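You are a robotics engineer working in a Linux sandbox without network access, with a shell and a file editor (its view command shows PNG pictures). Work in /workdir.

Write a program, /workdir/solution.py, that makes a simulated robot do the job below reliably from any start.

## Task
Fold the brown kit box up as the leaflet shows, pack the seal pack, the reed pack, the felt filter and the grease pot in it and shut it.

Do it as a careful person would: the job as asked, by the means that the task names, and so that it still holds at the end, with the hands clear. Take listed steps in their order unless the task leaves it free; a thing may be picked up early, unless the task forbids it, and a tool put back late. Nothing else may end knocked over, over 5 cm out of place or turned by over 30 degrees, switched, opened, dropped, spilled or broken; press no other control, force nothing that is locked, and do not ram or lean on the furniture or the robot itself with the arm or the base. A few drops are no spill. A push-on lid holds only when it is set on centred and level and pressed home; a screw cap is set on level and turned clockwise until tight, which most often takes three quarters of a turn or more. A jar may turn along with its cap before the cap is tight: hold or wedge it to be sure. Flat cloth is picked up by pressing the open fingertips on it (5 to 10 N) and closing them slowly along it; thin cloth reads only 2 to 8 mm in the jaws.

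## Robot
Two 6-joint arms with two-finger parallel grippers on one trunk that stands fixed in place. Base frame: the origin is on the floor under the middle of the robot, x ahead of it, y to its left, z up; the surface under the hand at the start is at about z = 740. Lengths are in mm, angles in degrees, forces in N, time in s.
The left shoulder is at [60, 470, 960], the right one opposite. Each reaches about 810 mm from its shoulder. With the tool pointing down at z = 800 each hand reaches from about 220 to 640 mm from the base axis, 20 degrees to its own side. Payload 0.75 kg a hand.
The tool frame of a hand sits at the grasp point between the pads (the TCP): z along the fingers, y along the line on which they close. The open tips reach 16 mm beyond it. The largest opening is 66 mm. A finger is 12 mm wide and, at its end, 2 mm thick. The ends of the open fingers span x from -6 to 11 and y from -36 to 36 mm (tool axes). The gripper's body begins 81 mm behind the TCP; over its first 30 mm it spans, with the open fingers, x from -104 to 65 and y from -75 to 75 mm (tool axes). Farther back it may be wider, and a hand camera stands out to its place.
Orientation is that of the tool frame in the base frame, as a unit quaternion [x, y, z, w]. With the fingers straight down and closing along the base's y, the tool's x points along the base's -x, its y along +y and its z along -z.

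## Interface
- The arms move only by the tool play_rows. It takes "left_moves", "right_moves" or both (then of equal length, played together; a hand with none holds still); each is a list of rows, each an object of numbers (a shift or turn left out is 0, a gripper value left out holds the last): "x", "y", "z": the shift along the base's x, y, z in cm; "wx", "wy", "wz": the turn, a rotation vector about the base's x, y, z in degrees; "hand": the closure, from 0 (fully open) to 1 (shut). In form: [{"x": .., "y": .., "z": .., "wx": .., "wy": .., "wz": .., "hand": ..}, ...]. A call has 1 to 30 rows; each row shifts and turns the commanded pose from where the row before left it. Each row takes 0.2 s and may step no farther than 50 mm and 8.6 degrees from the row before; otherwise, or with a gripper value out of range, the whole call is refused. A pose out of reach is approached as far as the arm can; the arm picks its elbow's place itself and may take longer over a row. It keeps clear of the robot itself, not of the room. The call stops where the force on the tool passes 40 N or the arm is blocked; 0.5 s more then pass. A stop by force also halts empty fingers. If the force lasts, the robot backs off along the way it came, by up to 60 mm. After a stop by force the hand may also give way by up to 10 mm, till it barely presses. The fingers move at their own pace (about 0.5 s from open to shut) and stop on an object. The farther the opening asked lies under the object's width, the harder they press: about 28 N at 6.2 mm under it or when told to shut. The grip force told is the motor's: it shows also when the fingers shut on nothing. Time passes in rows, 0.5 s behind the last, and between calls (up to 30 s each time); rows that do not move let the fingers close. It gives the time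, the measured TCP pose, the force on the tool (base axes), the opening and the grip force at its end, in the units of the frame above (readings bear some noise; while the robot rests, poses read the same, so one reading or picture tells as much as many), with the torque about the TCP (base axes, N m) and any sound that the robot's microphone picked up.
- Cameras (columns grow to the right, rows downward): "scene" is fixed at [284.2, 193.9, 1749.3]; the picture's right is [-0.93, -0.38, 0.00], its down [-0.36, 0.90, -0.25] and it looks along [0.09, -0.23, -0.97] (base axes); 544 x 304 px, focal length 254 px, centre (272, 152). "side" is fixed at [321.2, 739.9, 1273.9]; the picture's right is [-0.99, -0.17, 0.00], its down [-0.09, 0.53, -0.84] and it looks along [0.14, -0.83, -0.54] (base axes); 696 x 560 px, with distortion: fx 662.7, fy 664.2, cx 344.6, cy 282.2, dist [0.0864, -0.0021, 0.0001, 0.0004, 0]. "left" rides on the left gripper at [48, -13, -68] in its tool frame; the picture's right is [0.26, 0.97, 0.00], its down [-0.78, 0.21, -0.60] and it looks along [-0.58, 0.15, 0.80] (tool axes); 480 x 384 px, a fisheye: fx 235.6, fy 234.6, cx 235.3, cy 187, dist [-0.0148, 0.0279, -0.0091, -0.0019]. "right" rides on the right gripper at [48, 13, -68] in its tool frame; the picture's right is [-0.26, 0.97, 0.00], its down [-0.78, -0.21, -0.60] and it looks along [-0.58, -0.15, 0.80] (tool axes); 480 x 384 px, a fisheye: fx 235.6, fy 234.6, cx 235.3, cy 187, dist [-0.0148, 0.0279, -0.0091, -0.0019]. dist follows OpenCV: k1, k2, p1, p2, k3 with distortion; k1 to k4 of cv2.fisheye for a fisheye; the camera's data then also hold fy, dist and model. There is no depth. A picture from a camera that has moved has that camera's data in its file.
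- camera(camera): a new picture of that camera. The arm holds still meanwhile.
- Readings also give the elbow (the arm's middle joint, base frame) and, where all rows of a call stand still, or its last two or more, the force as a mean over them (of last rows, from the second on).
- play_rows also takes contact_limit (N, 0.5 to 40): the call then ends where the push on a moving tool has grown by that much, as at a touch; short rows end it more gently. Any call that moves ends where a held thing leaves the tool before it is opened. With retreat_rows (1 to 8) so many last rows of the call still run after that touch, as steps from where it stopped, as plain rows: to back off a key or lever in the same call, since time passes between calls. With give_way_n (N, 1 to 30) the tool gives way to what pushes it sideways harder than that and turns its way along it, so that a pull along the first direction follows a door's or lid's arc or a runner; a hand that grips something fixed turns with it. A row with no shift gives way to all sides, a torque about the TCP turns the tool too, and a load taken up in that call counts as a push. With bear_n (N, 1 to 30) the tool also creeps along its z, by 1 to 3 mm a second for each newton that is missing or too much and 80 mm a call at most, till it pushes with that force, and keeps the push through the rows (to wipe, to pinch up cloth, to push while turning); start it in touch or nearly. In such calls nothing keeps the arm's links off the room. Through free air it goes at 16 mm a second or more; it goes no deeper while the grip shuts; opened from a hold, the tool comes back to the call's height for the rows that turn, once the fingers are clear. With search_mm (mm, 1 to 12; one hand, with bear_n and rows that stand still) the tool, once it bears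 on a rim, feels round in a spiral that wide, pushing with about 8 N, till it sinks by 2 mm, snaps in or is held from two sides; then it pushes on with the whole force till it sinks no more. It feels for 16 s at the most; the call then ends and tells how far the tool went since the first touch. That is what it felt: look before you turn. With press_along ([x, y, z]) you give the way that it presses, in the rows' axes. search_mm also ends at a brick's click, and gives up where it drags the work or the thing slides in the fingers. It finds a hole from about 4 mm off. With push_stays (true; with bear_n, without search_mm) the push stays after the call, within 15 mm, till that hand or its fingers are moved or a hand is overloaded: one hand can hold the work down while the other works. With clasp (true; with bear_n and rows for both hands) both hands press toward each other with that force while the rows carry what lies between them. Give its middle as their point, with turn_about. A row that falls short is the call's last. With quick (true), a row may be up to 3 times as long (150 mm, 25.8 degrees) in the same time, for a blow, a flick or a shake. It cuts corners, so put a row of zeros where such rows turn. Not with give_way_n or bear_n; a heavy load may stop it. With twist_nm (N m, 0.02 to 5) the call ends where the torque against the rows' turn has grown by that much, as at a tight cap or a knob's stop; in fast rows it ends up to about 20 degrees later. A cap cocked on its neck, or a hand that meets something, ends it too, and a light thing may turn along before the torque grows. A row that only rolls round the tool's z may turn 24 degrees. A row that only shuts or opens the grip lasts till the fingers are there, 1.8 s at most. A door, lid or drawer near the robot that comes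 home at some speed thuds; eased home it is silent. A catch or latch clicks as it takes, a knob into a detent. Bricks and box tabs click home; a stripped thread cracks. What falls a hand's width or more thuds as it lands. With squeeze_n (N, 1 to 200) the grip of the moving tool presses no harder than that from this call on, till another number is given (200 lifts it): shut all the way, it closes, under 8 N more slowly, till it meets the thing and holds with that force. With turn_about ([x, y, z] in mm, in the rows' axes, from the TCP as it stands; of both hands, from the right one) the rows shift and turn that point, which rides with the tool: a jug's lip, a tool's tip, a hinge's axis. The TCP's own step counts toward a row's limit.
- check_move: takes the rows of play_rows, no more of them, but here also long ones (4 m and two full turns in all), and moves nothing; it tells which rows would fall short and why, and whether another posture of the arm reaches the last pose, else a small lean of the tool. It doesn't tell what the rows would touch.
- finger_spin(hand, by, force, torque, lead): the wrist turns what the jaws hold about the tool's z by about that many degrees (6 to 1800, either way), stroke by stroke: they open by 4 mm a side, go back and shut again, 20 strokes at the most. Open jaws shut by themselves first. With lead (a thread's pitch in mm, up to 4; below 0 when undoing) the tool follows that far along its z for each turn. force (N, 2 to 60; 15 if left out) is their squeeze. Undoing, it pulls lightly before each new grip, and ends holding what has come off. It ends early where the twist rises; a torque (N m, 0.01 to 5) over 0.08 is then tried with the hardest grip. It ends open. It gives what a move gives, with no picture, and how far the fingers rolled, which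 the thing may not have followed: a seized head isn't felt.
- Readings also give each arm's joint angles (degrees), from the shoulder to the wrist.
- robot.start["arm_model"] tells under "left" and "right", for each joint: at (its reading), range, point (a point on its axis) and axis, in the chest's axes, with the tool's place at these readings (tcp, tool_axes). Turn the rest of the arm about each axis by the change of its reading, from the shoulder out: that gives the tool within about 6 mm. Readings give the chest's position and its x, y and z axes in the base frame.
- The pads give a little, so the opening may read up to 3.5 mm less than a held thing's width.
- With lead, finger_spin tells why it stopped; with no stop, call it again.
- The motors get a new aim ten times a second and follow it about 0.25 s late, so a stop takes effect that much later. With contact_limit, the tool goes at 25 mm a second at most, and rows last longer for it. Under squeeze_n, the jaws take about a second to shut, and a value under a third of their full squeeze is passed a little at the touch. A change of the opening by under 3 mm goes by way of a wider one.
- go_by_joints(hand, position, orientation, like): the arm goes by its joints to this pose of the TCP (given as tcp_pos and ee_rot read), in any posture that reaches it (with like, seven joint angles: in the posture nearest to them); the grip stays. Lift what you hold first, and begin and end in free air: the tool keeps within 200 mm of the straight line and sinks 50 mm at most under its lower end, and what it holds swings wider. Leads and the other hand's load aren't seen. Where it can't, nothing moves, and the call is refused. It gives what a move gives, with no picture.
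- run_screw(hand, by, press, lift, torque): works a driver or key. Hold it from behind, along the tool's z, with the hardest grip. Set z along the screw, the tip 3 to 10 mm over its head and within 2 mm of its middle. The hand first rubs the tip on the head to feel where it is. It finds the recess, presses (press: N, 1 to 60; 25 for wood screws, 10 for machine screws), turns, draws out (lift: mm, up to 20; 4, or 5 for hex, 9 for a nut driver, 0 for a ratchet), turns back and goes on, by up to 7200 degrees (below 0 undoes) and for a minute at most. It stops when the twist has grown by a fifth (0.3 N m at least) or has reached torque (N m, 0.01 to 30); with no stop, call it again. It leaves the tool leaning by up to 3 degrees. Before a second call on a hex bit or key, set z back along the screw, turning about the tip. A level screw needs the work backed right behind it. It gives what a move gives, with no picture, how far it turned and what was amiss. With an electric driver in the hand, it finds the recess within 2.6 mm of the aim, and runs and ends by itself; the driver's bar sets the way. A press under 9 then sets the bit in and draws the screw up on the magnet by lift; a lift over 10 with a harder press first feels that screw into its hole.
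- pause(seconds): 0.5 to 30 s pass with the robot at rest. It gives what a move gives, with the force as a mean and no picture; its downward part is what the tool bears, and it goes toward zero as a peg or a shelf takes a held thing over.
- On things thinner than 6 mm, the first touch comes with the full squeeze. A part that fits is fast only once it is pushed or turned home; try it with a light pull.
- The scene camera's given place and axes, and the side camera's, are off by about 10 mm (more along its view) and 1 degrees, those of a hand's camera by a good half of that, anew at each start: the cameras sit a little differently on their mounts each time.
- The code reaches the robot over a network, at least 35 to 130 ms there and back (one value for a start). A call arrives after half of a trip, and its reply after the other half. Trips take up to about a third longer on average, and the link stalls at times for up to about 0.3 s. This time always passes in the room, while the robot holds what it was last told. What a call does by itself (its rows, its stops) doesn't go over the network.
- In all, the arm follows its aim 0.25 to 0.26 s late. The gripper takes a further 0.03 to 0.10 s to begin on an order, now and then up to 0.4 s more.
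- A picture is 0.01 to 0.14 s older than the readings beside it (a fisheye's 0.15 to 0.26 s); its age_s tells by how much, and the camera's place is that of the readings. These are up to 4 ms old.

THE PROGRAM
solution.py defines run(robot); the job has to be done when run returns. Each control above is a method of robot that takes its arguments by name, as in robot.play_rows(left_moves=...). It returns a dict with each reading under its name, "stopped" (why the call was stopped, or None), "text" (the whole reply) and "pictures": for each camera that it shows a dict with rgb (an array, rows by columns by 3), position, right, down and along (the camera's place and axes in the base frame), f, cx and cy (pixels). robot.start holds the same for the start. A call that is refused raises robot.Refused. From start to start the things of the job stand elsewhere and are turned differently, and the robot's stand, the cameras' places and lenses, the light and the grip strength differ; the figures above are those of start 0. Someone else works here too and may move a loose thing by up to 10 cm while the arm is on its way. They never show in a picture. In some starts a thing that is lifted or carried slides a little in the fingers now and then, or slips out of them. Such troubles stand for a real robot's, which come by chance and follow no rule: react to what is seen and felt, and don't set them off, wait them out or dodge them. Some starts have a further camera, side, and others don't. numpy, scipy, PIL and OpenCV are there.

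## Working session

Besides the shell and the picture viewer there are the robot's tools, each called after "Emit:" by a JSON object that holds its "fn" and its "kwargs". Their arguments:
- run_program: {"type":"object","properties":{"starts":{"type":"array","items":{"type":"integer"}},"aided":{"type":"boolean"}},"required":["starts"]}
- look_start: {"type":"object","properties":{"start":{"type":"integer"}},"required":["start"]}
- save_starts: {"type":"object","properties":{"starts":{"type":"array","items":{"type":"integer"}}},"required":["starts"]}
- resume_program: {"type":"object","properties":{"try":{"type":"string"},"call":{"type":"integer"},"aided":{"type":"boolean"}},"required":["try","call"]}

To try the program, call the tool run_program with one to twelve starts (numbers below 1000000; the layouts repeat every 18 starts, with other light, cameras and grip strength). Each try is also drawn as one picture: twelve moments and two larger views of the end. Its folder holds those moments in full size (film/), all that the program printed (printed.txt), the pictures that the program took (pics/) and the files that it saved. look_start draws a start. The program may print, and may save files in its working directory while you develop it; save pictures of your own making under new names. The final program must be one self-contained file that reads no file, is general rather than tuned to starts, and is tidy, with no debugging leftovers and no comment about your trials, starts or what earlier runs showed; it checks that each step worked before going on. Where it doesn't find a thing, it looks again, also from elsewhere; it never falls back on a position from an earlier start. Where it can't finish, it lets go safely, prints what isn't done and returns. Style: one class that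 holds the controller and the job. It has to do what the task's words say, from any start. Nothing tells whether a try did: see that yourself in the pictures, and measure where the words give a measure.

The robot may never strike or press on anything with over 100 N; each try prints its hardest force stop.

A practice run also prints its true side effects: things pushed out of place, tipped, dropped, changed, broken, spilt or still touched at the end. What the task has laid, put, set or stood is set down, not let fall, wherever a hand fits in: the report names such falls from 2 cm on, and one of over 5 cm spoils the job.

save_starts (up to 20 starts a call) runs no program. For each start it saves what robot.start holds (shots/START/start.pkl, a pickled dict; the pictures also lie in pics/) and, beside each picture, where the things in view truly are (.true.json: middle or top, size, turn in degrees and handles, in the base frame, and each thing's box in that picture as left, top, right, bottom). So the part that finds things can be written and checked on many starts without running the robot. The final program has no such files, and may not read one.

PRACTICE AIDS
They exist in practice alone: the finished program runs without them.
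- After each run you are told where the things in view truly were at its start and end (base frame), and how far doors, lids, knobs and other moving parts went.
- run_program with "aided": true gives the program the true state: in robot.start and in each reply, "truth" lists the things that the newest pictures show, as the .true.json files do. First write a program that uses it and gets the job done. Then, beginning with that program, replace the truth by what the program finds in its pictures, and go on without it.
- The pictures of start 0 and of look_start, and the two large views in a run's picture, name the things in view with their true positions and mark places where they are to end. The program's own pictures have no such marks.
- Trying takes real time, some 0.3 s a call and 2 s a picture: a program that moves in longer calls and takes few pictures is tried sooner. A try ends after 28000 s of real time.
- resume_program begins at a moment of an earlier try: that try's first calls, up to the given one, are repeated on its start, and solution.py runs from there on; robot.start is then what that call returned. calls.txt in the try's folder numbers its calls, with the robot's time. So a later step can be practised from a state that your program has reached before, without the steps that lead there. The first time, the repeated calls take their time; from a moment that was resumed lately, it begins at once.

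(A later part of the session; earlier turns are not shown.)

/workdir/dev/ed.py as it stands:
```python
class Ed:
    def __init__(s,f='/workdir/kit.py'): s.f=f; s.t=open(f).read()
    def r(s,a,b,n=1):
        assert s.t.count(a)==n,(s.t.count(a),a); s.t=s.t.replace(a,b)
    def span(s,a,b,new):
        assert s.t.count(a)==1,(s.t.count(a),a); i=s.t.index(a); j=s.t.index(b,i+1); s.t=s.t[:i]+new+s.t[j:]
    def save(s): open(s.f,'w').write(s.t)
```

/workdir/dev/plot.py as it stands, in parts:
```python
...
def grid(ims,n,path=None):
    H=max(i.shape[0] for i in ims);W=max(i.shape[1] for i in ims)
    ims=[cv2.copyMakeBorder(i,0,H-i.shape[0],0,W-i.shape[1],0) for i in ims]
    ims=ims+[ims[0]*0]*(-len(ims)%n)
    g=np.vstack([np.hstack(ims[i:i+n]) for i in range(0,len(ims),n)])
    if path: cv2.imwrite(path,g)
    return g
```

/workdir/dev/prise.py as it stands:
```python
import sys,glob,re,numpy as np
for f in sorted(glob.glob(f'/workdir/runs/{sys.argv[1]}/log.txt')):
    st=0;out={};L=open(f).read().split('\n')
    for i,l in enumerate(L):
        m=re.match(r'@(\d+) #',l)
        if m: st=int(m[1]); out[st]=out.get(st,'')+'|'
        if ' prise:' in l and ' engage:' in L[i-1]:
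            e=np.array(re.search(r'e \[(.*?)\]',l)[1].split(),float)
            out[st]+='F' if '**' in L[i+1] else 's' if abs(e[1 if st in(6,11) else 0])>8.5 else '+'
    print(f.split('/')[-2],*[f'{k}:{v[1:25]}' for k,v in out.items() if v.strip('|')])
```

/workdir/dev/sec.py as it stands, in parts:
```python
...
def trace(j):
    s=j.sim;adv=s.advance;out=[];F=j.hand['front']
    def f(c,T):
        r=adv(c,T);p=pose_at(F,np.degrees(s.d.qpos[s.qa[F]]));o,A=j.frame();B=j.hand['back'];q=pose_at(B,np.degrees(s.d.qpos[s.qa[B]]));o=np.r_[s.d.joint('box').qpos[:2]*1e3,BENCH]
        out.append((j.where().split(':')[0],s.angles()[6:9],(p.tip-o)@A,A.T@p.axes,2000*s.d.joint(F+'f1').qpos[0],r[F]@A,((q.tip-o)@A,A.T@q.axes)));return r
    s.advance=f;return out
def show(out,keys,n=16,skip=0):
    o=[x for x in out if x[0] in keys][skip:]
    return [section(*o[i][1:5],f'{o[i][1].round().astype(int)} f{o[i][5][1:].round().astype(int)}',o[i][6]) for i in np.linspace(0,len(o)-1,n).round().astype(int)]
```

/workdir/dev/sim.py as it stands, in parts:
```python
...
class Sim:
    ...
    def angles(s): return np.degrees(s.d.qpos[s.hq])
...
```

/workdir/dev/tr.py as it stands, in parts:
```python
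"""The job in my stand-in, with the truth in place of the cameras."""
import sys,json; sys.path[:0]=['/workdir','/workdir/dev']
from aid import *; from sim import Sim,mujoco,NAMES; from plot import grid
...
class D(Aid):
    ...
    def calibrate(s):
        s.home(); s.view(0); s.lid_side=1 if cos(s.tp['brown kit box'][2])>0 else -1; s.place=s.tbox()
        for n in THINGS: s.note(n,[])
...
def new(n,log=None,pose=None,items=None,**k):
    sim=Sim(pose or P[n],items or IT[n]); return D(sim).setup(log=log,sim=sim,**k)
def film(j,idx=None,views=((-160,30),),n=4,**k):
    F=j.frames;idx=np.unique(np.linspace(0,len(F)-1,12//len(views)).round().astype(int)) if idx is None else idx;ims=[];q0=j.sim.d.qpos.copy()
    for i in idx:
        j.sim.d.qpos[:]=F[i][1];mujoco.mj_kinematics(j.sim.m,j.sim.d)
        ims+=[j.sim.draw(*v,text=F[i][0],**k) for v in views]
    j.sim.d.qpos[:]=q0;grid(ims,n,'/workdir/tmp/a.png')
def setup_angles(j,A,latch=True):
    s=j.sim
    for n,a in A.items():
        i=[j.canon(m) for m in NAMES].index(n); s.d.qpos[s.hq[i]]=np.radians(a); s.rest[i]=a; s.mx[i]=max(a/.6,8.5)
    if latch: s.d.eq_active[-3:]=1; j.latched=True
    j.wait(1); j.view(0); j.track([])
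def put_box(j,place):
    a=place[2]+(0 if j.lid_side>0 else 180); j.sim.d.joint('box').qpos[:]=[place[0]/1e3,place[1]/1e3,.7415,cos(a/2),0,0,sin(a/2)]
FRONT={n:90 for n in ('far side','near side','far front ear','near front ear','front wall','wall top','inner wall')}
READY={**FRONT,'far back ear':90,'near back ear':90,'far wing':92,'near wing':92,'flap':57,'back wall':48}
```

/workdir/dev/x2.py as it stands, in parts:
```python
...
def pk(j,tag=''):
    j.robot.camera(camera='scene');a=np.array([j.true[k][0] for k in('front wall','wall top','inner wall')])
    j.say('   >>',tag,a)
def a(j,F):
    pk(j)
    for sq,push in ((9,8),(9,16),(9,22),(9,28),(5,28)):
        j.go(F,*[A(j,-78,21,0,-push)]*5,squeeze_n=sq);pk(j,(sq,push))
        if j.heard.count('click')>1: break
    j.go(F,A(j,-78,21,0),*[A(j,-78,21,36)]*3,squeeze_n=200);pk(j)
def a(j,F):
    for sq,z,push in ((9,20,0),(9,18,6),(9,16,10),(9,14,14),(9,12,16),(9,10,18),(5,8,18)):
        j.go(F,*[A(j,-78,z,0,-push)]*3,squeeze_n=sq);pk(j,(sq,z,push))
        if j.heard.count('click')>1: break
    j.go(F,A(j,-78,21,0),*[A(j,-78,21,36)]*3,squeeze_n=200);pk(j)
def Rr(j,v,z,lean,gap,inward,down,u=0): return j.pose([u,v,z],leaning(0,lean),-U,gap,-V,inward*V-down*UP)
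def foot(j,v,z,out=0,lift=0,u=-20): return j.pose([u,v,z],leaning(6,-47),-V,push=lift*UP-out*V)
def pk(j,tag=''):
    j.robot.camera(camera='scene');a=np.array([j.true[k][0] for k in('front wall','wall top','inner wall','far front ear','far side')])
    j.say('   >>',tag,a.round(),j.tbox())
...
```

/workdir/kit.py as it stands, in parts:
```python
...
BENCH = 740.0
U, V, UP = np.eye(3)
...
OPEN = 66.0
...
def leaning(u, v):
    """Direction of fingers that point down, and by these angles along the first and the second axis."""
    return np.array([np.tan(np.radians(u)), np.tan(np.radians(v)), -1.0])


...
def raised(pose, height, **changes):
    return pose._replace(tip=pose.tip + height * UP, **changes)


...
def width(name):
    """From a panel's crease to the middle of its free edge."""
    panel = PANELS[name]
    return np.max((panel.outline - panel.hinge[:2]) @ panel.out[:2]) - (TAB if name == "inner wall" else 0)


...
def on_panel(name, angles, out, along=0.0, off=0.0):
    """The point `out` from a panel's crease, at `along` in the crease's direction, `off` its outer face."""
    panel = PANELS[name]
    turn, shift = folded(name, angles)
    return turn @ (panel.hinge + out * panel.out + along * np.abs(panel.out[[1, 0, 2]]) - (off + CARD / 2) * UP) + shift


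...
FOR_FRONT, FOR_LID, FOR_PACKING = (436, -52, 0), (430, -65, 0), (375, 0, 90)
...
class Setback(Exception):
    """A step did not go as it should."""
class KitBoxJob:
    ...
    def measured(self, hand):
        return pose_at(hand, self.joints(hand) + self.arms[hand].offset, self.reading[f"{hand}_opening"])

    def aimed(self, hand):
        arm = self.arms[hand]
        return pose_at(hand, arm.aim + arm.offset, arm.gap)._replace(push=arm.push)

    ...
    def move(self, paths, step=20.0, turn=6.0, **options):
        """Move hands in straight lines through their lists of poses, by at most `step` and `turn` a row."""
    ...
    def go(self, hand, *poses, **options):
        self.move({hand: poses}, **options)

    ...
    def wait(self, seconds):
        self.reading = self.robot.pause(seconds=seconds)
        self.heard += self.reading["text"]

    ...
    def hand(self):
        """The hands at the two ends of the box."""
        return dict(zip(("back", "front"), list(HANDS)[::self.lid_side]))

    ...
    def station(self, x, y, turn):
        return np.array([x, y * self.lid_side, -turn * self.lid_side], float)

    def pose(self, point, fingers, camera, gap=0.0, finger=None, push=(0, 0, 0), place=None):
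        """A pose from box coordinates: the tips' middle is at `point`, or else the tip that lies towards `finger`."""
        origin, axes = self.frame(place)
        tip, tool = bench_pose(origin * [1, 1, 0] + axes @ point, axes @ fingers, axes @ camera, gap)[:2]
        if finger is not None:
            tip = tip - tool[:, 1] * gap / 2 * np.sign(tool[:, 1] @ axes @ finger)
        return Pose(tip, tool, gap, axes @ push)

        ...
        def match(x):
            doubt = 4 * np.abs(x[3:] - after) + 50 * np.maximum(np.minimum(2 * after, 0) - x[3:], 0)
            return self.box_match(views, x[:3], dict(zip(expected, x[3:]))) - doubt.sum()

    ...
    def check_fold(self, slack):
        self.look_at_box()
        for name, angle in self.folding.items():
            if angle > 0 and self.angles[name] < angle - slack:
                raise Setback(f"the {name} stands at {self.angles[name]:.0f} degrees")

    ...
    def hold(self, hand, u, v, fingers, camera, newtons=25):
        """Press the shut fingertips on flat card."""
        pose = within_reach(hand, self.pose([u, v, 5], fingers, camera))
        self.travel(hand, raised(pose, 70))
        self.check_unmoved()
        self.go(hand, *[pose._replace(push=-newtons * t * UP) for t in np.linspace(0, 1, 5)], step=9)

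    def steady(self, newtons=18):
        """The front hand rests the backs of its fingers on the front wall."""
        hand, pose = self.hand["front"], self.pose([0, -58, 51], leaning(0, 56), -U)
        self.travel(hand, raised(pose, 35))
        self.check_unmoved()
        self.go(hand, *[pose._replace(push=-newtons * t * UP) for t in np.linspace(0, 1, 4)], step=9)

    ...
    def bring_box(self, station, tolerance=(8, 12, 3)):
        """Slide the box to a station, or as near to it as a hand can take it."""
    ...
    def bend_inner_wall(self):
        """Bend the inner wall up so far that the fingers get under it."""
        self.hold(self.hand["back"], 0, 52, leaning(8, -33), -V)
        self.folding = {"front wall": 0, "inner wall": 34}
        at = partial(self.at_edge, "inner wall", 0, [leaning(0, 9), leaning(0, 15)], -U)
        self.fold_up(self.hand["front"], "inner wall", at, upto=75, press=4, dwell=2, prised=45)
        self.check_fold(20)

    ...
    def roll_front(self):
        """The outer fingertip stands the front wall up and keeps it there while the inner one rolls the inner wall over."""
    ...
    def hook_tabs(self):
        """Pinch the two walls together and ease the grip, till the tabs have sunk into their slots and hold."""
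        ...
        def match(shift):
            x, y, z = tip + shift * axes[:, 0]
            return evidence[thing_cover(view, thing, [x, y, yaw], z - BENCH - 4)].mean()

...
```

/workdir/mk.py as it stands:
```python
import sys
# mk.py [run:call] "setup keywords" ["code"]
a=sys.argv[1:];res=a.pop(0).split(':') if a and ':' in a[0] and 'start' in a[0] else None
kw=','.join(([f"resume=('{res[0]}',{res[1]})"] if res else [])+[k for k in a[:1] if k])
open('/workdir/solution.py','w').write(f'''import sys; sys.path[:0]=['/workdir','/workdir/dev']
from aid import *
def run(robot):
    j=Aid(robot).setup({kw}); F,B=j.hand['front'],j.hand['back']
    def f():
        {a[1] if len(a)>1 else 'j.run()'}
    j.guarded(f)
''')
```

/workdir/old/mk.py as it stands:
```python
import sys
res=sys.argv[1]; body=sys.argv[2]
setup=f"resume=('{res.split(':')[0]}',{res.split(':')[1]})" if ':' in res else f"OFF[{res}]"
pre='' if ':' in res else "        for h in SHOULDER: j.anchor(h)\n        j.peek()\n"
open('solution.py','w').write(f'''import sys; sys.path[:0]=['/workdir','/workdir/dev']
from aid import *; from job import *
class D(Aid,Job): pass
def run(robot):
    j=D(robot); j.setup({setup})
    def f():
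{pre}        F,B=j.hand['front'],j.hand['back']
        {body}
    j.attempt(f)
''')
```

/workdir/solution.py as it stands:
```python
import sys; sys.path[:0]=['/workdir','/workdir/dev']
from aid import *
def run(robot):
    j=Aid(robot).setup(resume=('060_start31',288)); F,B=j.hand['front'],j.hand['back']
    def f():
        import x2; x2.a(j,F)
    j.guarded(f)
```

Emit:
{"fn": "resume_program", "kwargs": {"try": "060_start31", "call": 288, "aided": true}}

```text
start 31: the program ran to its end; ended at 644 s after 12 calls; force stops 0; side effects: kit box is still touched; picture: runs/063_start31/film.png
truly, at the start (base frame, mm): brown kit box middle [422.0, -21.0, 741.0], turned 10.0 degrees; seal pack middle [563.0, 314.0, 750.0], turned 174.0 degrees; brown kit box inside top [422.0, -19.0, 743.0], turned 10.0 degrees; reed pack middle [351.0, 366.0, 749.0], turned 168.0 degrees; felt filter middle [306.0, -240.0, 750.0], turned -142.0 degrees; grease pot middle [504.0, -272.0, 750.0], turned -160.0 degrees; brown kit box inner wall middle [451.0, -186.0, 741.0], turned to -0.0 degrees (shut 90.0, open 0.0); brown kit box wall top middle [446.0, -157.0, 741.0], turned to -0.0 degrees (shut 90.0, open 0.0); brown kit box front wall middle [441.0, -127.0, 741.0], turned to -0.0 degrees (shut 90.0, open 0.0); brown kit box left lid wing middle [279.0, 172.0, 741.0], turned to 0.0 degrees (shut 90.0, open 0.0); brown kit box lid middle [385.0, 187.0, 741.0], turned to 0.0 degrees (shut 90.0, open 0.0); brown kit box left front ear middle [325.0, -147.0, 741.0], turned to -0.0 degrees (shut 90.0, open 0.0); brown kit box left back ear middle [287.0, 65.0, 741.0], turned to 0.0 degrees (shut 90.0, open 0.0); brown kit box back wall middle [403.0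, 86.0, 741.0], turned to -0.0 degrees (shut 90.0, open 0.0); brown kit box lid flap middle [368.0, 284.0, 741.0], turned to 0.0 degrees (shut 90.0, open 0.0); brown kit box right front ear middle [557.0, -106.0, 741.0], turned to -0.0 degrees (shut 90.0, open 0.0)
truly, at the end (base frame, mm): brown kit box middle [450.0, -48.0, 741.0], turned 0.0 degrees; seal pack middle [586.0, 334.0, 750.0], turned 173.0 degrees; brown kit box inside top [450.0, -46.0, 743.0], turned 0.0 degrees; reed pack middle [348.0, 397.0, 749.0], turned 168.0 degrees; felt filter middle [325.0, -340.0, 750.0], turned -141.0 degrees; grease pot middle [521.0, -326.0, 750.0], turned -160.0 degrees; brown kit box front wall middle [451.0, -130.0, 768.0], turned to 89.5 degrees (shut 90.0, open 0.0); brown kit box inner wall middle [451.0, -122.0, 769.0], turned to 98.1 degrees (shut 90.0, open 0.0); brown kit box wall top middle [451.0, -126.0, 795.0], turned to 81.0 degrees (shut 90.0, open 0.0); brown kit box back wall middle [450.0, 61.0, 741.0], turned to 0.1 degrees (shut 90.0, open 0.0); brown kit box left front ear middle [389.0, -126.0, 768.0], turned to 89.6 degrees (shut 90.0, open 0.0); brown kit box right front ear middle [513.0, -126.0, 768.0], turned to 89.6 degrees (shut 90.0, open 0.0); brown kit box left side middle [359.0, -48.0, 768.0], turned to 90.0 degrees (shut 90.0, open 0.0); brown kit box right side middle [542.0, -47.0, 768.0], turned to 90.0 degrees (shut 90.0, open 0.0); brown kit box left back ear middle [344.0, 55.0, 768.0], turned to -30.1 degrees (shut 90.0, open 0.0); brown kit box right back ear middle [558.0, 55.0, 768.0], turned to -34.7 degrees (shut 90.0, open 0.0)
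truly, parts that move: brown kit box inner wall turns from 90 (shut) to 0 (open) degrees: -0 at the start, -0 to 110 on the way, 98.1 at the end; brown kit box wall top turns from 90 (shut) to 0 (open) degrees: -0 at the start, -0 to 97.5 on the way, 81 at the end; brown kit box front wall turns from 90 (shut) to 0 (open) degrees: -0 at the start, -0 to 90 on the way, 89.5 at the end; brown kit box left lid wing turns from 90 (shut) to 0 (open) degrees: 0 at the start, 0 to 0.1 on the way, 0.1 at the end; brown kit box lid turns from 90 (shut) to 0 (open) degrees: 0 at the start, -0.2 to 0.3 on the way, -0.1 at the end; brown kit box left front ear turns from 90 (shut) to 0 (open) degrees: -0 at the start, -56.7 to 143 on the way, 89.6 at the end; brown kit box left back ear turns from 90 (shut) to 0 (open) degrees: 0 at the start, -56.7 to 0.1 on the way, -30.1 at the end; brown kit box back wall turns from 90 (shut) to 0 (open) degrees: -0 at the start, -0.5 to 0.6 on the way, 0.1 at the end
```

```bash
cd /workdir && ./R
```

```text
#289 - F [1 -78 27] e [0.7 0.4 7.2] f [8 8 3] g8.5
 >> (9, 20, 0) [90 70 180 90 90] [451 -48 0]
#291 - F [1 -78 27] e [0.8 0.5 9.1] f [1 3 17] g8.5
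 >> (9, 18, 6) [90 71 180 90 90] [451 -48 0]
#293 - F [1 -78 27] e [0.6 0.3 10.7] f [1 1 19] g8.5
 >> (9, 16, 10) [90 71 180 90 90] [451 -48 0]
#295 - F [1 -77 27] e [1 0.7 13.1] f [-4 -4 20] g8.5
 >> (9, 14, 14) [90 72 180 90 90] [451 -48 0]
#297 - F [-1 -78 17] e [-1.5 -0.2 4.6] f [1 3 11] g9.2
 ** ['heard: click, click']
 >> (9, 12, 16) [90 81 180 90 90] [451 -48 0]
#299 - F [-3 -82 18] e [-2.9 -4.1 -2.9] f [-1 -0 -5] g36.0
 >> [90 81 179 90 90] [450 -48 0]
@ end 300 643.8 1
```

```bash
cd /workdir && cat >> dev/x2.py <<'E'
def c(j,F,B):
    j.go(F,*[Rr(j,-84,20,a,g,2,0) for a,g in((0,16),(8,20),(16,24),(24,28))],Rr(j,-84,20,26,28,2,0),squeeze_n=200);pk(j)
    j.go(B,raised(j.aimed(B),3,push=np.zeros(3)),foot(j,0,25),foot(j,-35,16));pk(j)
    j.move({B:[foot(j,-48,13,3),foot(j,-60,11,8),foot(j,-69.5,13,12,2)],F:[Rr(j,-83,20,26,28,3,0),Rr(j,-83,20,28,34,6,0),Rr(j,-83,20,30,38,10,0)]},step=3);pk(j)
    j.move({B:[foot(j,-69.5,14,7)],F:[Rr(j,-83,30,57,38,5,0)]});pk(j)
    for d,z in ((4,23),(12,21),(20,20),(26,19)):
        j.move({B:[foot(j,-69.5,z-10,7,-4)]*3,F:[Rr(j,-83,z,57,38,5,d)]*3});pk(j)
        if j.heard.count('click')>1: break
E
cat > /tmp/s3.py <<'E'
import sys; sys.path[:0]=['/workdir/dev']
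from tr import *; from sec import *; import x2
j=new(3,log='/tmp/s.log',items=[(495,500,0),(653,500,0),(459,-500,0),(387,-500,0)]);j.calibrate();put_box(j,j.station(*FOR_FRONT))
A={'far side':90,'near side':90,'far front ear':85,'near front ear':85};A.update(zip(('front wall','wall top','inner wall'),(5,14,14)))
setup_angles(j,A,False);F,B=j.hand['front'],j.hand['back']
j.hold(B,0,52,leaning(8,-33),-V,20);j.roll_front();A=partial(x2.A,j)
j.go(F,A(-68,21,30,3,-8),*[A(-83+g/2,21,g,4,-6) for g in(22,22,22,15,15,15)],*[A(-78,21,0,4)]*8)
o=trace(j);x2.pk=lambda *a:0
x2.c(j,F,B);print([l for l in open('/tmp/s.log') if '!!' in l])
grid(show(o,('-',),12,0),6,'/workdir/tmp/a.png')
E
python3 /tmp/s3.py 2>&1 | tail -1
```

```text
["  !! HIT - {'left rail/left side': 25}\n", "  !! HIT - {'left rail/left side': 15, 'left finger-1/right finger1': 14}\n", "  !! HIT - {'left rail/left side': 2}\n", "  !! HIT - {'left rail/left side': 16}\n"]
```

View /workdir/tmp/a.png

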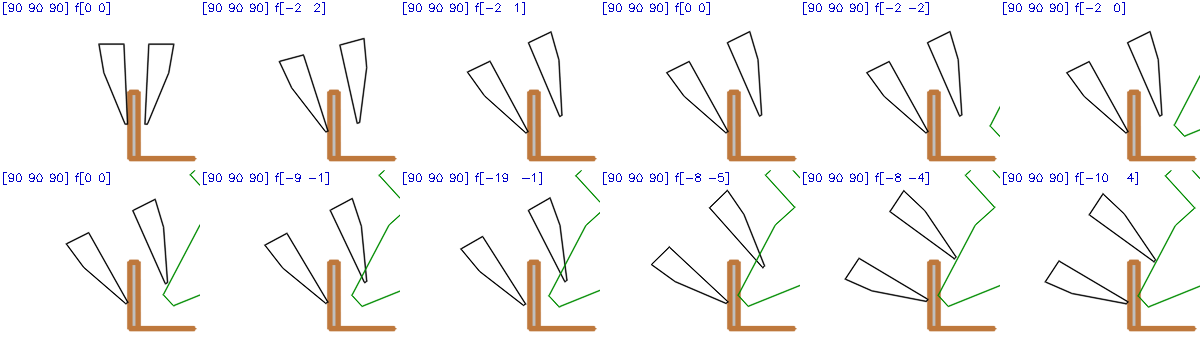

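```bash
cd /workdir && cat >> dev/x2.py <<'E'
def Rr(j,v,z,lean,gap,inward,down,u=40): return j.pose([u,v,z],leaning(0,lean),-U,gap,-V,inward*V-down*UP)
def foot(j,v,z,out=0,lift=0,u=0): return j.pose([u,v,z],leaning(0,-45),-V,push=lift*UP-out*V)
E
python3 /tmp/s3.py 2>&1 | tail -1; python3 mk.py 060_start34:282 "" "import x2; x2.c(j,F,B)"
```

```text
["  !! HIT - {'left cam/right finger1': 6}\n", "  !! HIT - {'left bigcam/right back ear': 0}\n"]
```

Emit:
{"fn": "resume_program", "kwargs": {"try": "060_start34", "call": 282, "aided": true}}

```text
start 34: the program ran to its end; ended at 653 s after 16 calls; force stops 0; side effects: kit box is still touched; kit box front is still touched; kit box inner is still touched; kit box right side is still touched; picture: runs/064_start34/film.png
truly, at the start (base frame, mm): brown kit box middle [490.0, -49.0, 741.0], turned 9.0 degrees; seal pack middle [655.0, 361.0, 750.0], turned -167.0 degrees; brown kit box inside top [490.0, -47.0, 743.0], turned 9.0 degrees; reed pack middle [536.0, 344.0, 749.0], turned -92.0 degrees; felt filter middle [443.0, -321.0, 750.0], turned 115.0 degrees; grease pot middle [339.0, -278.0, 750.0], turned 98.0 degrees; brown kit box left lid wing middle [349.0, 145.0, 741.0], turned to 0.0 degrees (shut 90.0, open 0.0); brown kit box left back ear middle [356.0, 38.0, 741.0], turned to 0.0 degrees (shut 90.0, open 0.0); brown kit box lid middle [455.0, 160.0, 741.0], turned to 0.0 degrees (shut 90.0, open 0.0); brown kit box left front ear middle [391.0, -174.0, 741.0], turned to -0.0 degrees (shut 90.0, open 0.0); brown kit box lid flap middle [439.0, 257.0, 741.0], turned to 0.0 degrees (shut 90.0, open 0.0); brown kit box left side middle [373.0, -68.0, 741.0], turned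 to 0.0 degrees (shut 90.0, open 0.0); brown kit box back wall middle [472.0, 58.0, 741.0], turned to -0.0 degrees (shut 90.0, open 0.0); brown kit box front wall middle [508.0, -156.0, 741.0], turned to -0.0 degrees (shut 90.0, open 0.0); brown kit box wall top middle [513.0, -185.0, 741.0], turned to -0.0 degrees (shut 90.0, open 0.0); brown kit box right lid wing middle [561.0, 180.0, 741.0], turned to 0.0 degrees (shut 90.0, open 0.0)
truly, at the end (base frame, mm): brown kit box middle [405.0, -81.0, 741.0], turned 29.0 degrees; seal pack middle [655.0, 361.0, 750.0], turned -167.0 degrees; brown kit box inside top [404.0, -80.0, 743.0], turned 29.0 degrees; reed pack middle [550.0, 365.0, 749.0], turned -92.0 degrees; felt filter middle [500.0, -340.0, 750.0], turned 115.0 degrees; grease pot middle [337.0, -341.0, 750.0], turned 99.0 degrees; brown kit box inner wall middle [436.0, -138.0, 778.0], turned to 102.0 degrees (shut 90.0, open 0.0); brown kit box front wall middle [445.0, -154.0, 768.0], turned to 86.9 degrees (shut 90.0, open 0.0); brown kit box wall top middle [444.0, -153.0, 797.0], turned to 45.8 degrees (shut 90.0, open 0.0); brown kit box right side middle [485.0, -37.0, 768.0], turned to 89.1 degrees (shut 90.0, open 0.0); brown kit box left side middle [324.0, -125.0, 768.0], turned to 89.1 degrees (shut 90.0, open 0.0); brown kit box back wall middle [352.0, 14.0, 742.0], turned to -0.0 degrees (shut 90.0, open 0.0); brown kit box left back ear middle [265.0, -37.0, 768.0], turned to -18.5 degrees (shut 90.0, open 0.0); brown kit box right back ear middle [453.0, 60.0, 768.0], turned to -38.7 degrees (shut 90.0, open 0.0); brown kit box lid middle [303.0, 104.0, 742.0], turned to 0.0 degrees (shut 90.0, open 0.0); brown kit box right lid wing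 middle [395.0, 159.0, 742.0], turned to 0.3 degrees (shut 90.0, open 0.0)
truly, parts that move: brown kit box left lid wing turns from 90 (shut) to 0 (open) degrees: 0 at the start, 0 to 0.1 on the way, 0.1 at the end; brown kit box left back ear turns from 90 (shut) to 0 (open) degrees: 0 at the start, -18.5 to 0 on the way, -18.5 at the end; brown kit box lid turns from 90 (shut) to 0 (open) degrees: 0 at the start, -0.2 to 0.3 on the way, 0 at the end; brown kit box left front ear turns from 90 (shut) to 0 (open) degrees: -0 at the start, -0 to -0 on the way, -0 at the end; brown kit box lid flap turns from 90 (shut) to 0 (open) degrees: 0 at the start, 0 to 0 on the way, 0 at the end; brown kit box left side turns from 90 (shut) to 0 (open) degrees: 0 at the start, 0 to 89.1 on the way, 89.1 at the end; brown kit box back wall turns from 90 (shut) to 0 (open) degrees: -0 at the start, -0.1 to 0.2 on the way, -0 at the end; brown kit box front wall turns from 90 (shut) to 0 (open) degrees: -0 at the start, -0 to 90.5 on the way, 86.9 at the end
```

```bash
cd /workdir && ./R
```

```text
#283 - F [36 -72 23] e [-3.5 -0.5 -3.2] f [8 3 -4] g25.5
 >> [88 50 154 85 88] [432 -52 1]
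#285 - B [-2 -32 12] e [-2.1 2.5 -3.9] f [-9 11 5] g0.0
 >> [88 49 151 85 88] [433 -52 1]
#287 - B [-8 -71 7] e [-8.4 -1.7 -6.1] f [-16 26 6] g0.0
#287 - F [46 -72 30] e [5.6 -5 0.6] f [15 -4 -4] g39.9
 > jump 288 - brown kit box [433 -52 1 2 0] [405 -81 30 2 0]
 >> [87 45 147 85 89] [405 -81 30]
#289 - B [-9 -72 8] e [-8.5 -2.3 -5.5] f [-2 6 -2] g0.0
#289 - F [45 -79 39] e [5 -5.9 -6.9] f [5 -6 1] g40.3
 >> [87 44 148 85 89] [405 -82 29]
#291 - B [-8 -71 7] e [-8.3 -1.3 -6.5] f [3 2 5] g0.0
#291 - F [45 -78 37] e [5.3 -5.6 -2.1] f [-3 -9 7] g39.5
 >> [87 44 148 85 89] [405 -81 29]
#293 - B [-8 -71 7] e [-8.4 -1.5 -4.3] f [-9 14 8] g0.0
#293 - F [45 -78 36] e [5 -5 -0.7] f [-3 -7 10] g39.9
 >> [87 44 148 85 89] [405 -81 29]
#295 - B [-8 -71 7] e [-8.4 -1.5 -3.3] f [-10 15 8] g0.0
#295 - F [45 -78 35] e [5.4 -5 -0.4] f [1 -6 14] g41.0
 >> [87 45 148 85 89] [405 -81 29]
#297 - B [-8 -71 6] e [-7.8 -1.8 -2.5] f [-18 25 11] g0.0
#297 - F [46 -78 35] e [5.7 -5.1 0.4] f [3 -7 21] g41.4
 >> [87 46 148 85 89] [405 -81 29]
@ end 298 652.5 1
```

```bash
cd /workdir && python3 - <<'E'
import sys; sys.path.insert(0,'dev')
from ed import Ed
e=Ed()
e.span('ROLL = [','\n\n\nclass Setback','''ROLL = [(-105, 28, 48, OPEN, 2, 0), (-83, 36, 48, 56, 8, 2), (-83, 37, 39, 30, 8, 11), (-83, 35, 36, 30, 6, 12),
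        (-83, 30, 30, 44, 4, 6), (-83, 28, 20, 37, 4, 6), (-83, 25, 12, 29, 4, 5), (-83, 19, 4, 22, 3, 3)]''')
e.r('''        def at(angle, gap, push=0.0):
            point = partial(on_panel, name, {name: angle, f"{side} side": 88}, along=118 * s)''','''        def at(angle, gap, push=0.0, upright=88):
            point = partial(on_panel, name, {name: angle, f"{side} side": upright}, along=118 * s)''')
e.r('''        self.go(hand, at(120, 20), at(100, 30), at(80, 30))
''','''        # turning the ear tips the side outward, so the ear is pulled down to stand it up again
        self.go(hand, at(120, 12), at(95, 12), *[at(92, 0)] * 4, *[at(92, 0, upright=95)] * 4, *[at(88, 30, upright=92)] * 3)
''')
e.span('        if self.angles["front wall"] < 78 or self.angles["inner wall"] < 160:','        self.latched = True','''        if not self.clicked:
            self.bring_box(FOR_FRONT, (18, 20, 4))
            if self.angles["front wall"] < 15 and on_panel("inner wall", self.angles, width("inner wall"))[2] < 16:
                self.bend_inner_wall()
            self.hold(self.hand["back"], 0, 52, leaning(8, -33), -V, 20)
            self.folding = {"front wall": 90, "inner wall": 178}
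            self.roll_front()
            self.hook_tabs()
        self.check_fold(18)
        if not self.clicked:
            self.steady(26)
            self.wait(3)
            self.check_fold(18)
        if not self.clicked:
            raise Setback("the tabs did not click")
''')
e.r('''        self.latched = True
''','''
    @property
    def clicked(self):
        return self.heard.count("click") >= 2
''')
e.r('if self.latched:','if self.clicked:')
e.r('''self.folding, self.latched = {}, False  # the angles that the fold in hand is to leave; whether the tabs are home''','''self.folding = {}  # the angles that the fold in hand is to leave''')
e.span('        """Pinch the two walls together and ease','    def fold_wing','''        """Pinch the two walls together, then ease the grip and stroke downward, which takes the tabs into their slots."""
        def at(z, gap, lift=0.0):
            return self.pose([0, max(-83 + gap / 2, -78), z], leaning(0, -2), -U, gap, push=lift * UP)

        hand = self.hand["front"]
        for _ in range(5):
            self.go(hand, *[at(9, 21)] * 6, *[at(14, 0, 4)] * 8)
            if self.measured(hand).gap < 9.3:
                break
        for squeeze in (8, 4):
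            if not self.clicked and self.measured(hand).tip[2] > BENCH + 8:
                self.go(hand, *[at(7, 0, -min(2 * row, 16)) for row in range(18)], squeeze_n=squeeze)
        self.go(hand, at(7, 0), *[at(7, 0)._replace(gap=36)] * 3, squeeze_n=200)

''')
e.save()
E
a=$(./S 060 32 '^@10' | head -1 | sed 's/.*#\([0-9]*\) .*/\1/'); ./T 060 32 $a $((a+62)) 'engage:868|prise:877|fold_up|@ box|hold:'; python3 dev/prise.py '060*'
```

```text
#372 hold:811 F [9 183 6] e [-1.3 1.4 1.1] f [-11 -13 21] g0.0
#376 engage:868 B [-98 222 6] e [0.8 0.4 0.7] f [-18 10 6] g65.9
#378 prise:877 B [-80 223 32] e [14 1.5 5.4] f [-2 1 -7] g65.9
#381 engage:868 B [-96 223 6] e [3.3 1 1.4] f [-16 8 7] g65.9
#383 prise:877 B [-81 223 32] e [13.5 1.1 5.4] f [-1 1 -7] g65.9
#386 engage:868 B [-89 224 11] e [10.2 1.7 4.4] f [-5 5 3] g65.9
#388 prise:877 B [-79 223 34] e [15.4 1.3 6.2] f [1 -0 -7] g65.9
@ at fold_wing:1023 fold_up:888 prise:882 # 389
#407 hold:811 F [8 183 6] e [-2.1 1.4 0.8] f [0 0 19] g0.0
#411 engage:868 B [-98 222 6] e [1 -0 1.2] f [-13 6 3] g65.9
#412 fold_up:893 B [-26 225 24] e [-0.1 2.7 1 ] f [-7 6 3] g65.5
#414 fold_up:897 B [-77 224 87] e [-1.2 2.1 0.5] f [4 -4 -5] g65.5
060_start20 2:+ 3:+ 6:+ 9:+ 10:+ 11:+
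060_start22 2:+ 3:+ 6:s+| 9:+ 10:sss| 11:ss+
060_start23 2:+ 3:+ 6:s+ 9:+ 10:s+ 11:s+
060_start24 2:+ 3:+ 6:ss+||||||
060_start25 2:sss| 3:+ 6:+||||||
060_start27 2:sss| 3:+ 6:+ 9:+ 10:s+ 11:+
060_start30 2:+ 3:+ 6:+|||||| 9:+ 10:sss||| 11:+
060_start31 2:+ 3:+ 6:+||||||
060_start32 2:+ 3:+ 6:+ 9:+ 10:sss||||||
060_start33
060_start34 2:s+ 3:+ 6:s+||||||
060_start36 2:+ 3:+ 6:sss||||||
```

```bash
cd /workdir && cat > dev/pr2.py <<'E'
import sys,glob,re,numpy as np
np.set_printoptions(precision=1,suppress=True,linewidth=200)
A=lambda s:np.array(s.split(),float)
rows={}
for d in sorted(glob.glob(f'/workdir/runs/{sys.argv[1]}')):
    cur=[];hold=None;k=0
    for l in open(d+'/log.txt'):
        m=re.match(r'#(\d+) (\w+):(\d+) (\w) \[(.*?)\] e \[(.*?)\] f \[(.*?)\]',l)
        if not m: continue
        p,e,f=A(m[5]),A(m[6]),A(m[7])
        if m[2]=='hold': hold=f;cur=[];k=0
        if m[2]=='engage': cur.append((p,e,f,m[1]))
        if m[2]=='prise' and len(cur)>=2:
            q=cur[-1][0];name,out=(('flap',[0,1,0]) if q[1]>280 else('inner',[0,-1,0]) if q[1]<-140 else (('far' if q[0]>0 else'near')+(' wing' if q[1]>150 else' side'),[np.sign(q[0]),0,0]))
            rows.setdefault(name,[]).append((d[-2:],cur[-1][3],m[4],k,e@out>-8.8,np.r_[cur[-2][1][2],cur[-2][2][2],cur[-1][1]@out,cur[-1][0][2]-cur[-2][0][2],cur[-1][1][2],cur[-1][2]@out,cur[-1][2][2],e@out,hold[2]]));cur=[];k+=1
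print('feel ez fz | engage e_out dz ez f_out fz | end e_out | hold')
for n,r in rows.items():
    if n in sys.argv[2:]:
        for x in r: print(n,*x[:4],'+' if x[4] else 's',*x[5].round(1))
    else: print(n,len(r),sum(not x[4] for x in r),np.mean([x[5] for x in r],0))
E
python3 dev/pr2.py '060*' 'near wing' 'near side'
```

```text
feel ez fz | engage e_out dz ez f_out fz | end e_out | hold
far side 11 0 [ 1.4  6.3  0.2  0.1  0.7 21.4 -1.1 -0.3 19.3]
near side 20 192 B 0 + 1.4 9.0 -0.8 0.0 0.1 16.0 10.0 -3.2 17.0
near side 22 154 B 0 + 1.7 11.0 -0.9 0.0 1.1 22.0 11.0 -3.5 20.0
near side 23 154 B 0 + 2.9 12.0 -1.2 0.0 0.4 18.0 9.0 -2.4 20.0
near side 24 98 B 0 + 1.3 11.0 -0.5 0.0 0.2 19.0 10.0 -4.8 20.0
near side 25 136 F 0 s 2.2 11.0 -1.0 -1.0 -0.4 23.0 9.0 -16.6 16.0
near side 25 141 F 1 s 1.8 11.0 -6.0 0.0 0.9 16.0 6.0 -10.8 16.0
near side 25 146 F 2 s 2.3 6.0 -8.4 1.0 1.3 13.0 5.0 -13.1 16.0
near side 27 97 B 0 s 3.4 14.0 -0.2 0.0 -0.0 17.0 8.0 -21.7 20.0
near side 27 102 B 1 s 3.2 10.0 -5.5 0.0 0.6 13.0 8.0 -10.5 20.0
near side 27 107 B 2 s 2.9 14.0 -7.8 0.0 0.6 15.0 7.0 -16.4 20.0
near side 30 153 B 0 + 1.8 10.0 0.2 0.0 0.9 21.0 8.0 -3.3 18.0
near side 31 202 F 0 + 1.9 13.0 0.0 -1.0 0.1 22.0 11.0 -4.5 16.0
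near side 32 134 B 0 + 2.0 10.0 -0.9 0.0 0.5 24.0 9.0 -2.4 19.0
near side 34 134 F 0 s 2.3 16.0 -0.1 0.0 -0.3 25.0 9.0 -18.4 18.0
near side 34 139 F 1 + 2.1 9.0 -4.7 0.0 0.0 12.0 8.0 -8.3 18.0
near side 36 135 F 0 + 3.1 14.0 0.3 0.0 0.2 21.0 9.0 -3.8 20.0
inner 18 8 [-0.1  9.2 -2.8  0.4  0.7 17.2  6.4 -9.8 18.7]
far wing 6 0 [ 1.   8.2 -0.6 -0.3  0.6 18.2 -0.7 -1.7 17. ]
near wing 20 384 B 0 + -0.6 16.0 -1.1 1.0 0.7 16.0 16.0 -1.2 18.0
near wing 22 426 B 0 s -0.1 6.0 -1.3 -1.0 -0.3 16.0 6.0 -17.5 12.0
near wing 22 431 B 1 s -0.2 14.0 -6.2 0.0 0.5 15.0 4.0 -16.1 12.0
near wing 22 436 B 2 s -0.1 5.0 -7.3 0.0 0.4 11.0 5.0 -10.9 12.0
near wing 23 366 B 0 s 1.0 23.0 -0.8 0.0 0.2 19.0 16.0 -15.4 17.0
near wing 23 371 B 1 + 0.3 26.0 -2.0 1.0 1.1 10.0 4.0 -4.4 17.0
near wing 27 351 B 0 s 0.7 19.0 -0.9 0.0 1.2 20.0 10.0 -15.2 20.0
near wing 27 356 B 1 + 1.0 16.0 -3.5 0.0 0.5 16.0 8.0 -5.7 20.0
near wing 30 573 B 0 s 0.1 7.0 -0.7 1.0 1.5 19.0 4.0 -15.7 19.0
near wing 30 578 B 1 s 0.7 8.0 -3.5 0.0 1.1 16.0 5.0 -15.4 19.0
near wing 30 583 B 2 s 0.9 4.0 -4.6 1.0 1.3 15.0 4.0 -15.9 19.0
near wing 32 376 B 0 s 0.6 12.0 -0.8 0.0 0.7 18.0 6.0 -14.0 21.0
near wing 32 381 B 1 s 0.3 3.0 -3.3 1.0 1.4 16.0 7.0 -13.5 21.0
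near wing 32 386 B 2 s 2.0 4.0 -10.2 4.0 4.4 5.0 3.0 -15.4 21.0
flap 8 3 [-0.9 10.6 -0.6  0.2  0.1 17.   9.2 -6.9 17.9]
```

```bash
cd /workdir; wc -l kit.py; grep -n "    def \|^class \|^def " kit.py
```

```text
1304 kit.py
39:def sin(degrees):
43:def cos(degrees):
47:def unit(vector):
51:def about_z(degrees):
56:def about_y(degrees):
61:def turned(vector):
65:def turn_between(start, end):
69:def leaning(u, v):
74:def bench_pose(point, fingers, camera, gap):
81:def home_pose(hand):
85:def forward(hand, q):
95:def inverse(hand, pose):
108:def within_reach(hand, pose, reach=592.0):
118:def pose_at(hand, q, gap=0.0):
123:def spare(q):
128:def with_wrist_set(hand, tip, q):
134:def moments(hand, q, push):
148:def raised(pose, height, **changes):
152:def clearance(pose, points):
168:def blank():
169:    def strip(half, near, far, far_half=None):
199:def width(name):
205:def crease_angle(name, angles):
211:def folded(name, angles):
221:def on_panel(name, angles, out, along=0.0, off=0.0):
228:def rim(outline):
242:def box_shape(angles):
253:def is_round(thing):
257:def thing_points(thing, place, floor=0.0):
271:def colours(rgb):
289:def project(view, points):
303:def cover(view, polygons):
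311:def sample(image, pixels):
315:def box_cover(view, points):
320:def box_edges(view, points, radius):
344:def edge_misses(view, points, edges):
349:def climb(score, start, steps, rounds):
362:def softened(misses, scale):
367:def filled(view, mask):
377:def thing_evidence(view, thing):
388:def thing_cover(view, thing, place, floor=0.0):
392:def spot(view, thing):
429:class Setback(Exception):
433:class KitBoxJob:
434:    def __init__(self, robot):
451:    def steps(self):
462:    def run(self):
469:    def attempt(self, what, step):
480:    def recover(self):
488:    def let_go(self):
496:    def joints(self, hand):
500:    def measured(self, hand):
503:    def aimed(self, hand):
507:    def adopt(self, hand):
513:    def resting_command(self, hand):
518:    def command(self, hand, aim, gap, push):
526:    def leeway(self, hand, pose):
529:    def rows(self, commands):
543:    def play(self, tracks, **options):
569:    def move(self, paths, step=20.0, turn=6.0, **options):
584:    def go(self, hand, *poses, **options):
587:    def swing(self, goals):
602:    def anchor(self, hand):
609:    def wait(self, seconds):
613:    def rise(self, hand, height=90):
626:    def travel(self, hand, goal, height=90):
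633:    def home(self):
640:    def hand(self):
644:    def frame(self, place=None):
648:    def local(self, point):
652:    def station(self, x, y, turn):
655:    def pose(self, point, fingers, camera, gap=0.0, finger=None, push=(0, 0, 0), place=None):
663:    def box_points(self, place=None, angles=None):
668:    def view(self, camera):
672:    def seen(self, camera, picture, joints):
677:    def placed(self, view):
686:    def box_match(self, views, place, angles=None):
691:    def box_shows(self, views):
695:    def find_blank(self, views):
702:    def calibrate(self):
716:    def survey(self):
728:    def fit_errors(self, views):
730:        def apply(x):
742:    def fit_edges(self, views, apply, start, usual, radii):
744:        def misses(x):
757:    def look_at_box(self):
772:    def track(self, views):
773:        def apply(x):
776:        def match(x):
792:    def check_unmoved(self):
800:    def check_fold(self, slack):
807:    def hold(self, hand, u, v, fingers, camera, newtons=25):
814:    def steady(self, newtons=18):
821:    def handles(self):
828:    def bring_box(self, station, tolerance=(8, 12, 3)):
830:        def progress(handle):
851:    def at_edge(self, name, along, fingers, camera, angle=0.0, strut=0.0, lift=0.0, below=0.0, beyond=0.0):
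862:    def lag(self, hand):
865:    def engage(self, hand, at, preload):
873:    def prise(self, hand, name, at, upto, preload=16):
885:    def fold_up(self, hand, name, at, upto, press, dwell, prised=30):
901:    def fold_side(self):
903:        def edge(side, end):
908:        def room(way):
922:    def fold_ear(self, end, side):
926:        def at(angle, gap, push=0.0, upright=88):
946:    def behind(self, name, angles, reach, under=0.0, off=0.0, push=1.5, lean=50.0, gap=0.0):
953:    def fold_front(self):
972:    def clicked(self):
975:    def bend_inner_wall(self):
983:    def raise_front(self):
985:        def at(wall, off=0.0):
993:    def roll_front(self):
995:        def at(v, z, lean, gap, inward, down):
1005:    def hook_tabs(self):
1007:        def at(z, gap, lift=0.0):
1020:    def fold_wing(self, side):
1030:    def fold_flap(self):
1039:    def fold_back(self):
1051:    def lift_lid(self):
1053:        def at(angle, gap):
1064:    def behind_lid(self, wall, lid=0.0, reach=153.0, off=2.0, **options):
1067:    def push_lid_up(self, start):
1073:    def shut(self):
1075:        def at(lid, push=5.0):
1079:        def tuck(lid, flap, off=0.0, push=0.0):
1101:    def note(self, name, views):
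1109:    def look_for(self, name, hand):
1113:    def search(self, name, near):
1122:    def hand_for(self, y):
1129:    def obstacles(self, but):
1133:    def in_box(self, name):
1137:    def grasp_for(self, name, hand):
1159:    def pick(self, name):
1190:    def check_held(self):
1195:    def set_down(self, pose):
1202:    def release(self, hand, thing):
1207:    def put_back(self):
1217:    def work_zone(self):
1224:    def set_aside(self, name, hand, grasp):
1245:    def make_room(self):
1256:    def pack(self, name):
1279:    def slid(self, hand, thing):
1284:        def match(shift):
1290:    def check_packing(self):
1303:def run(robot):
```

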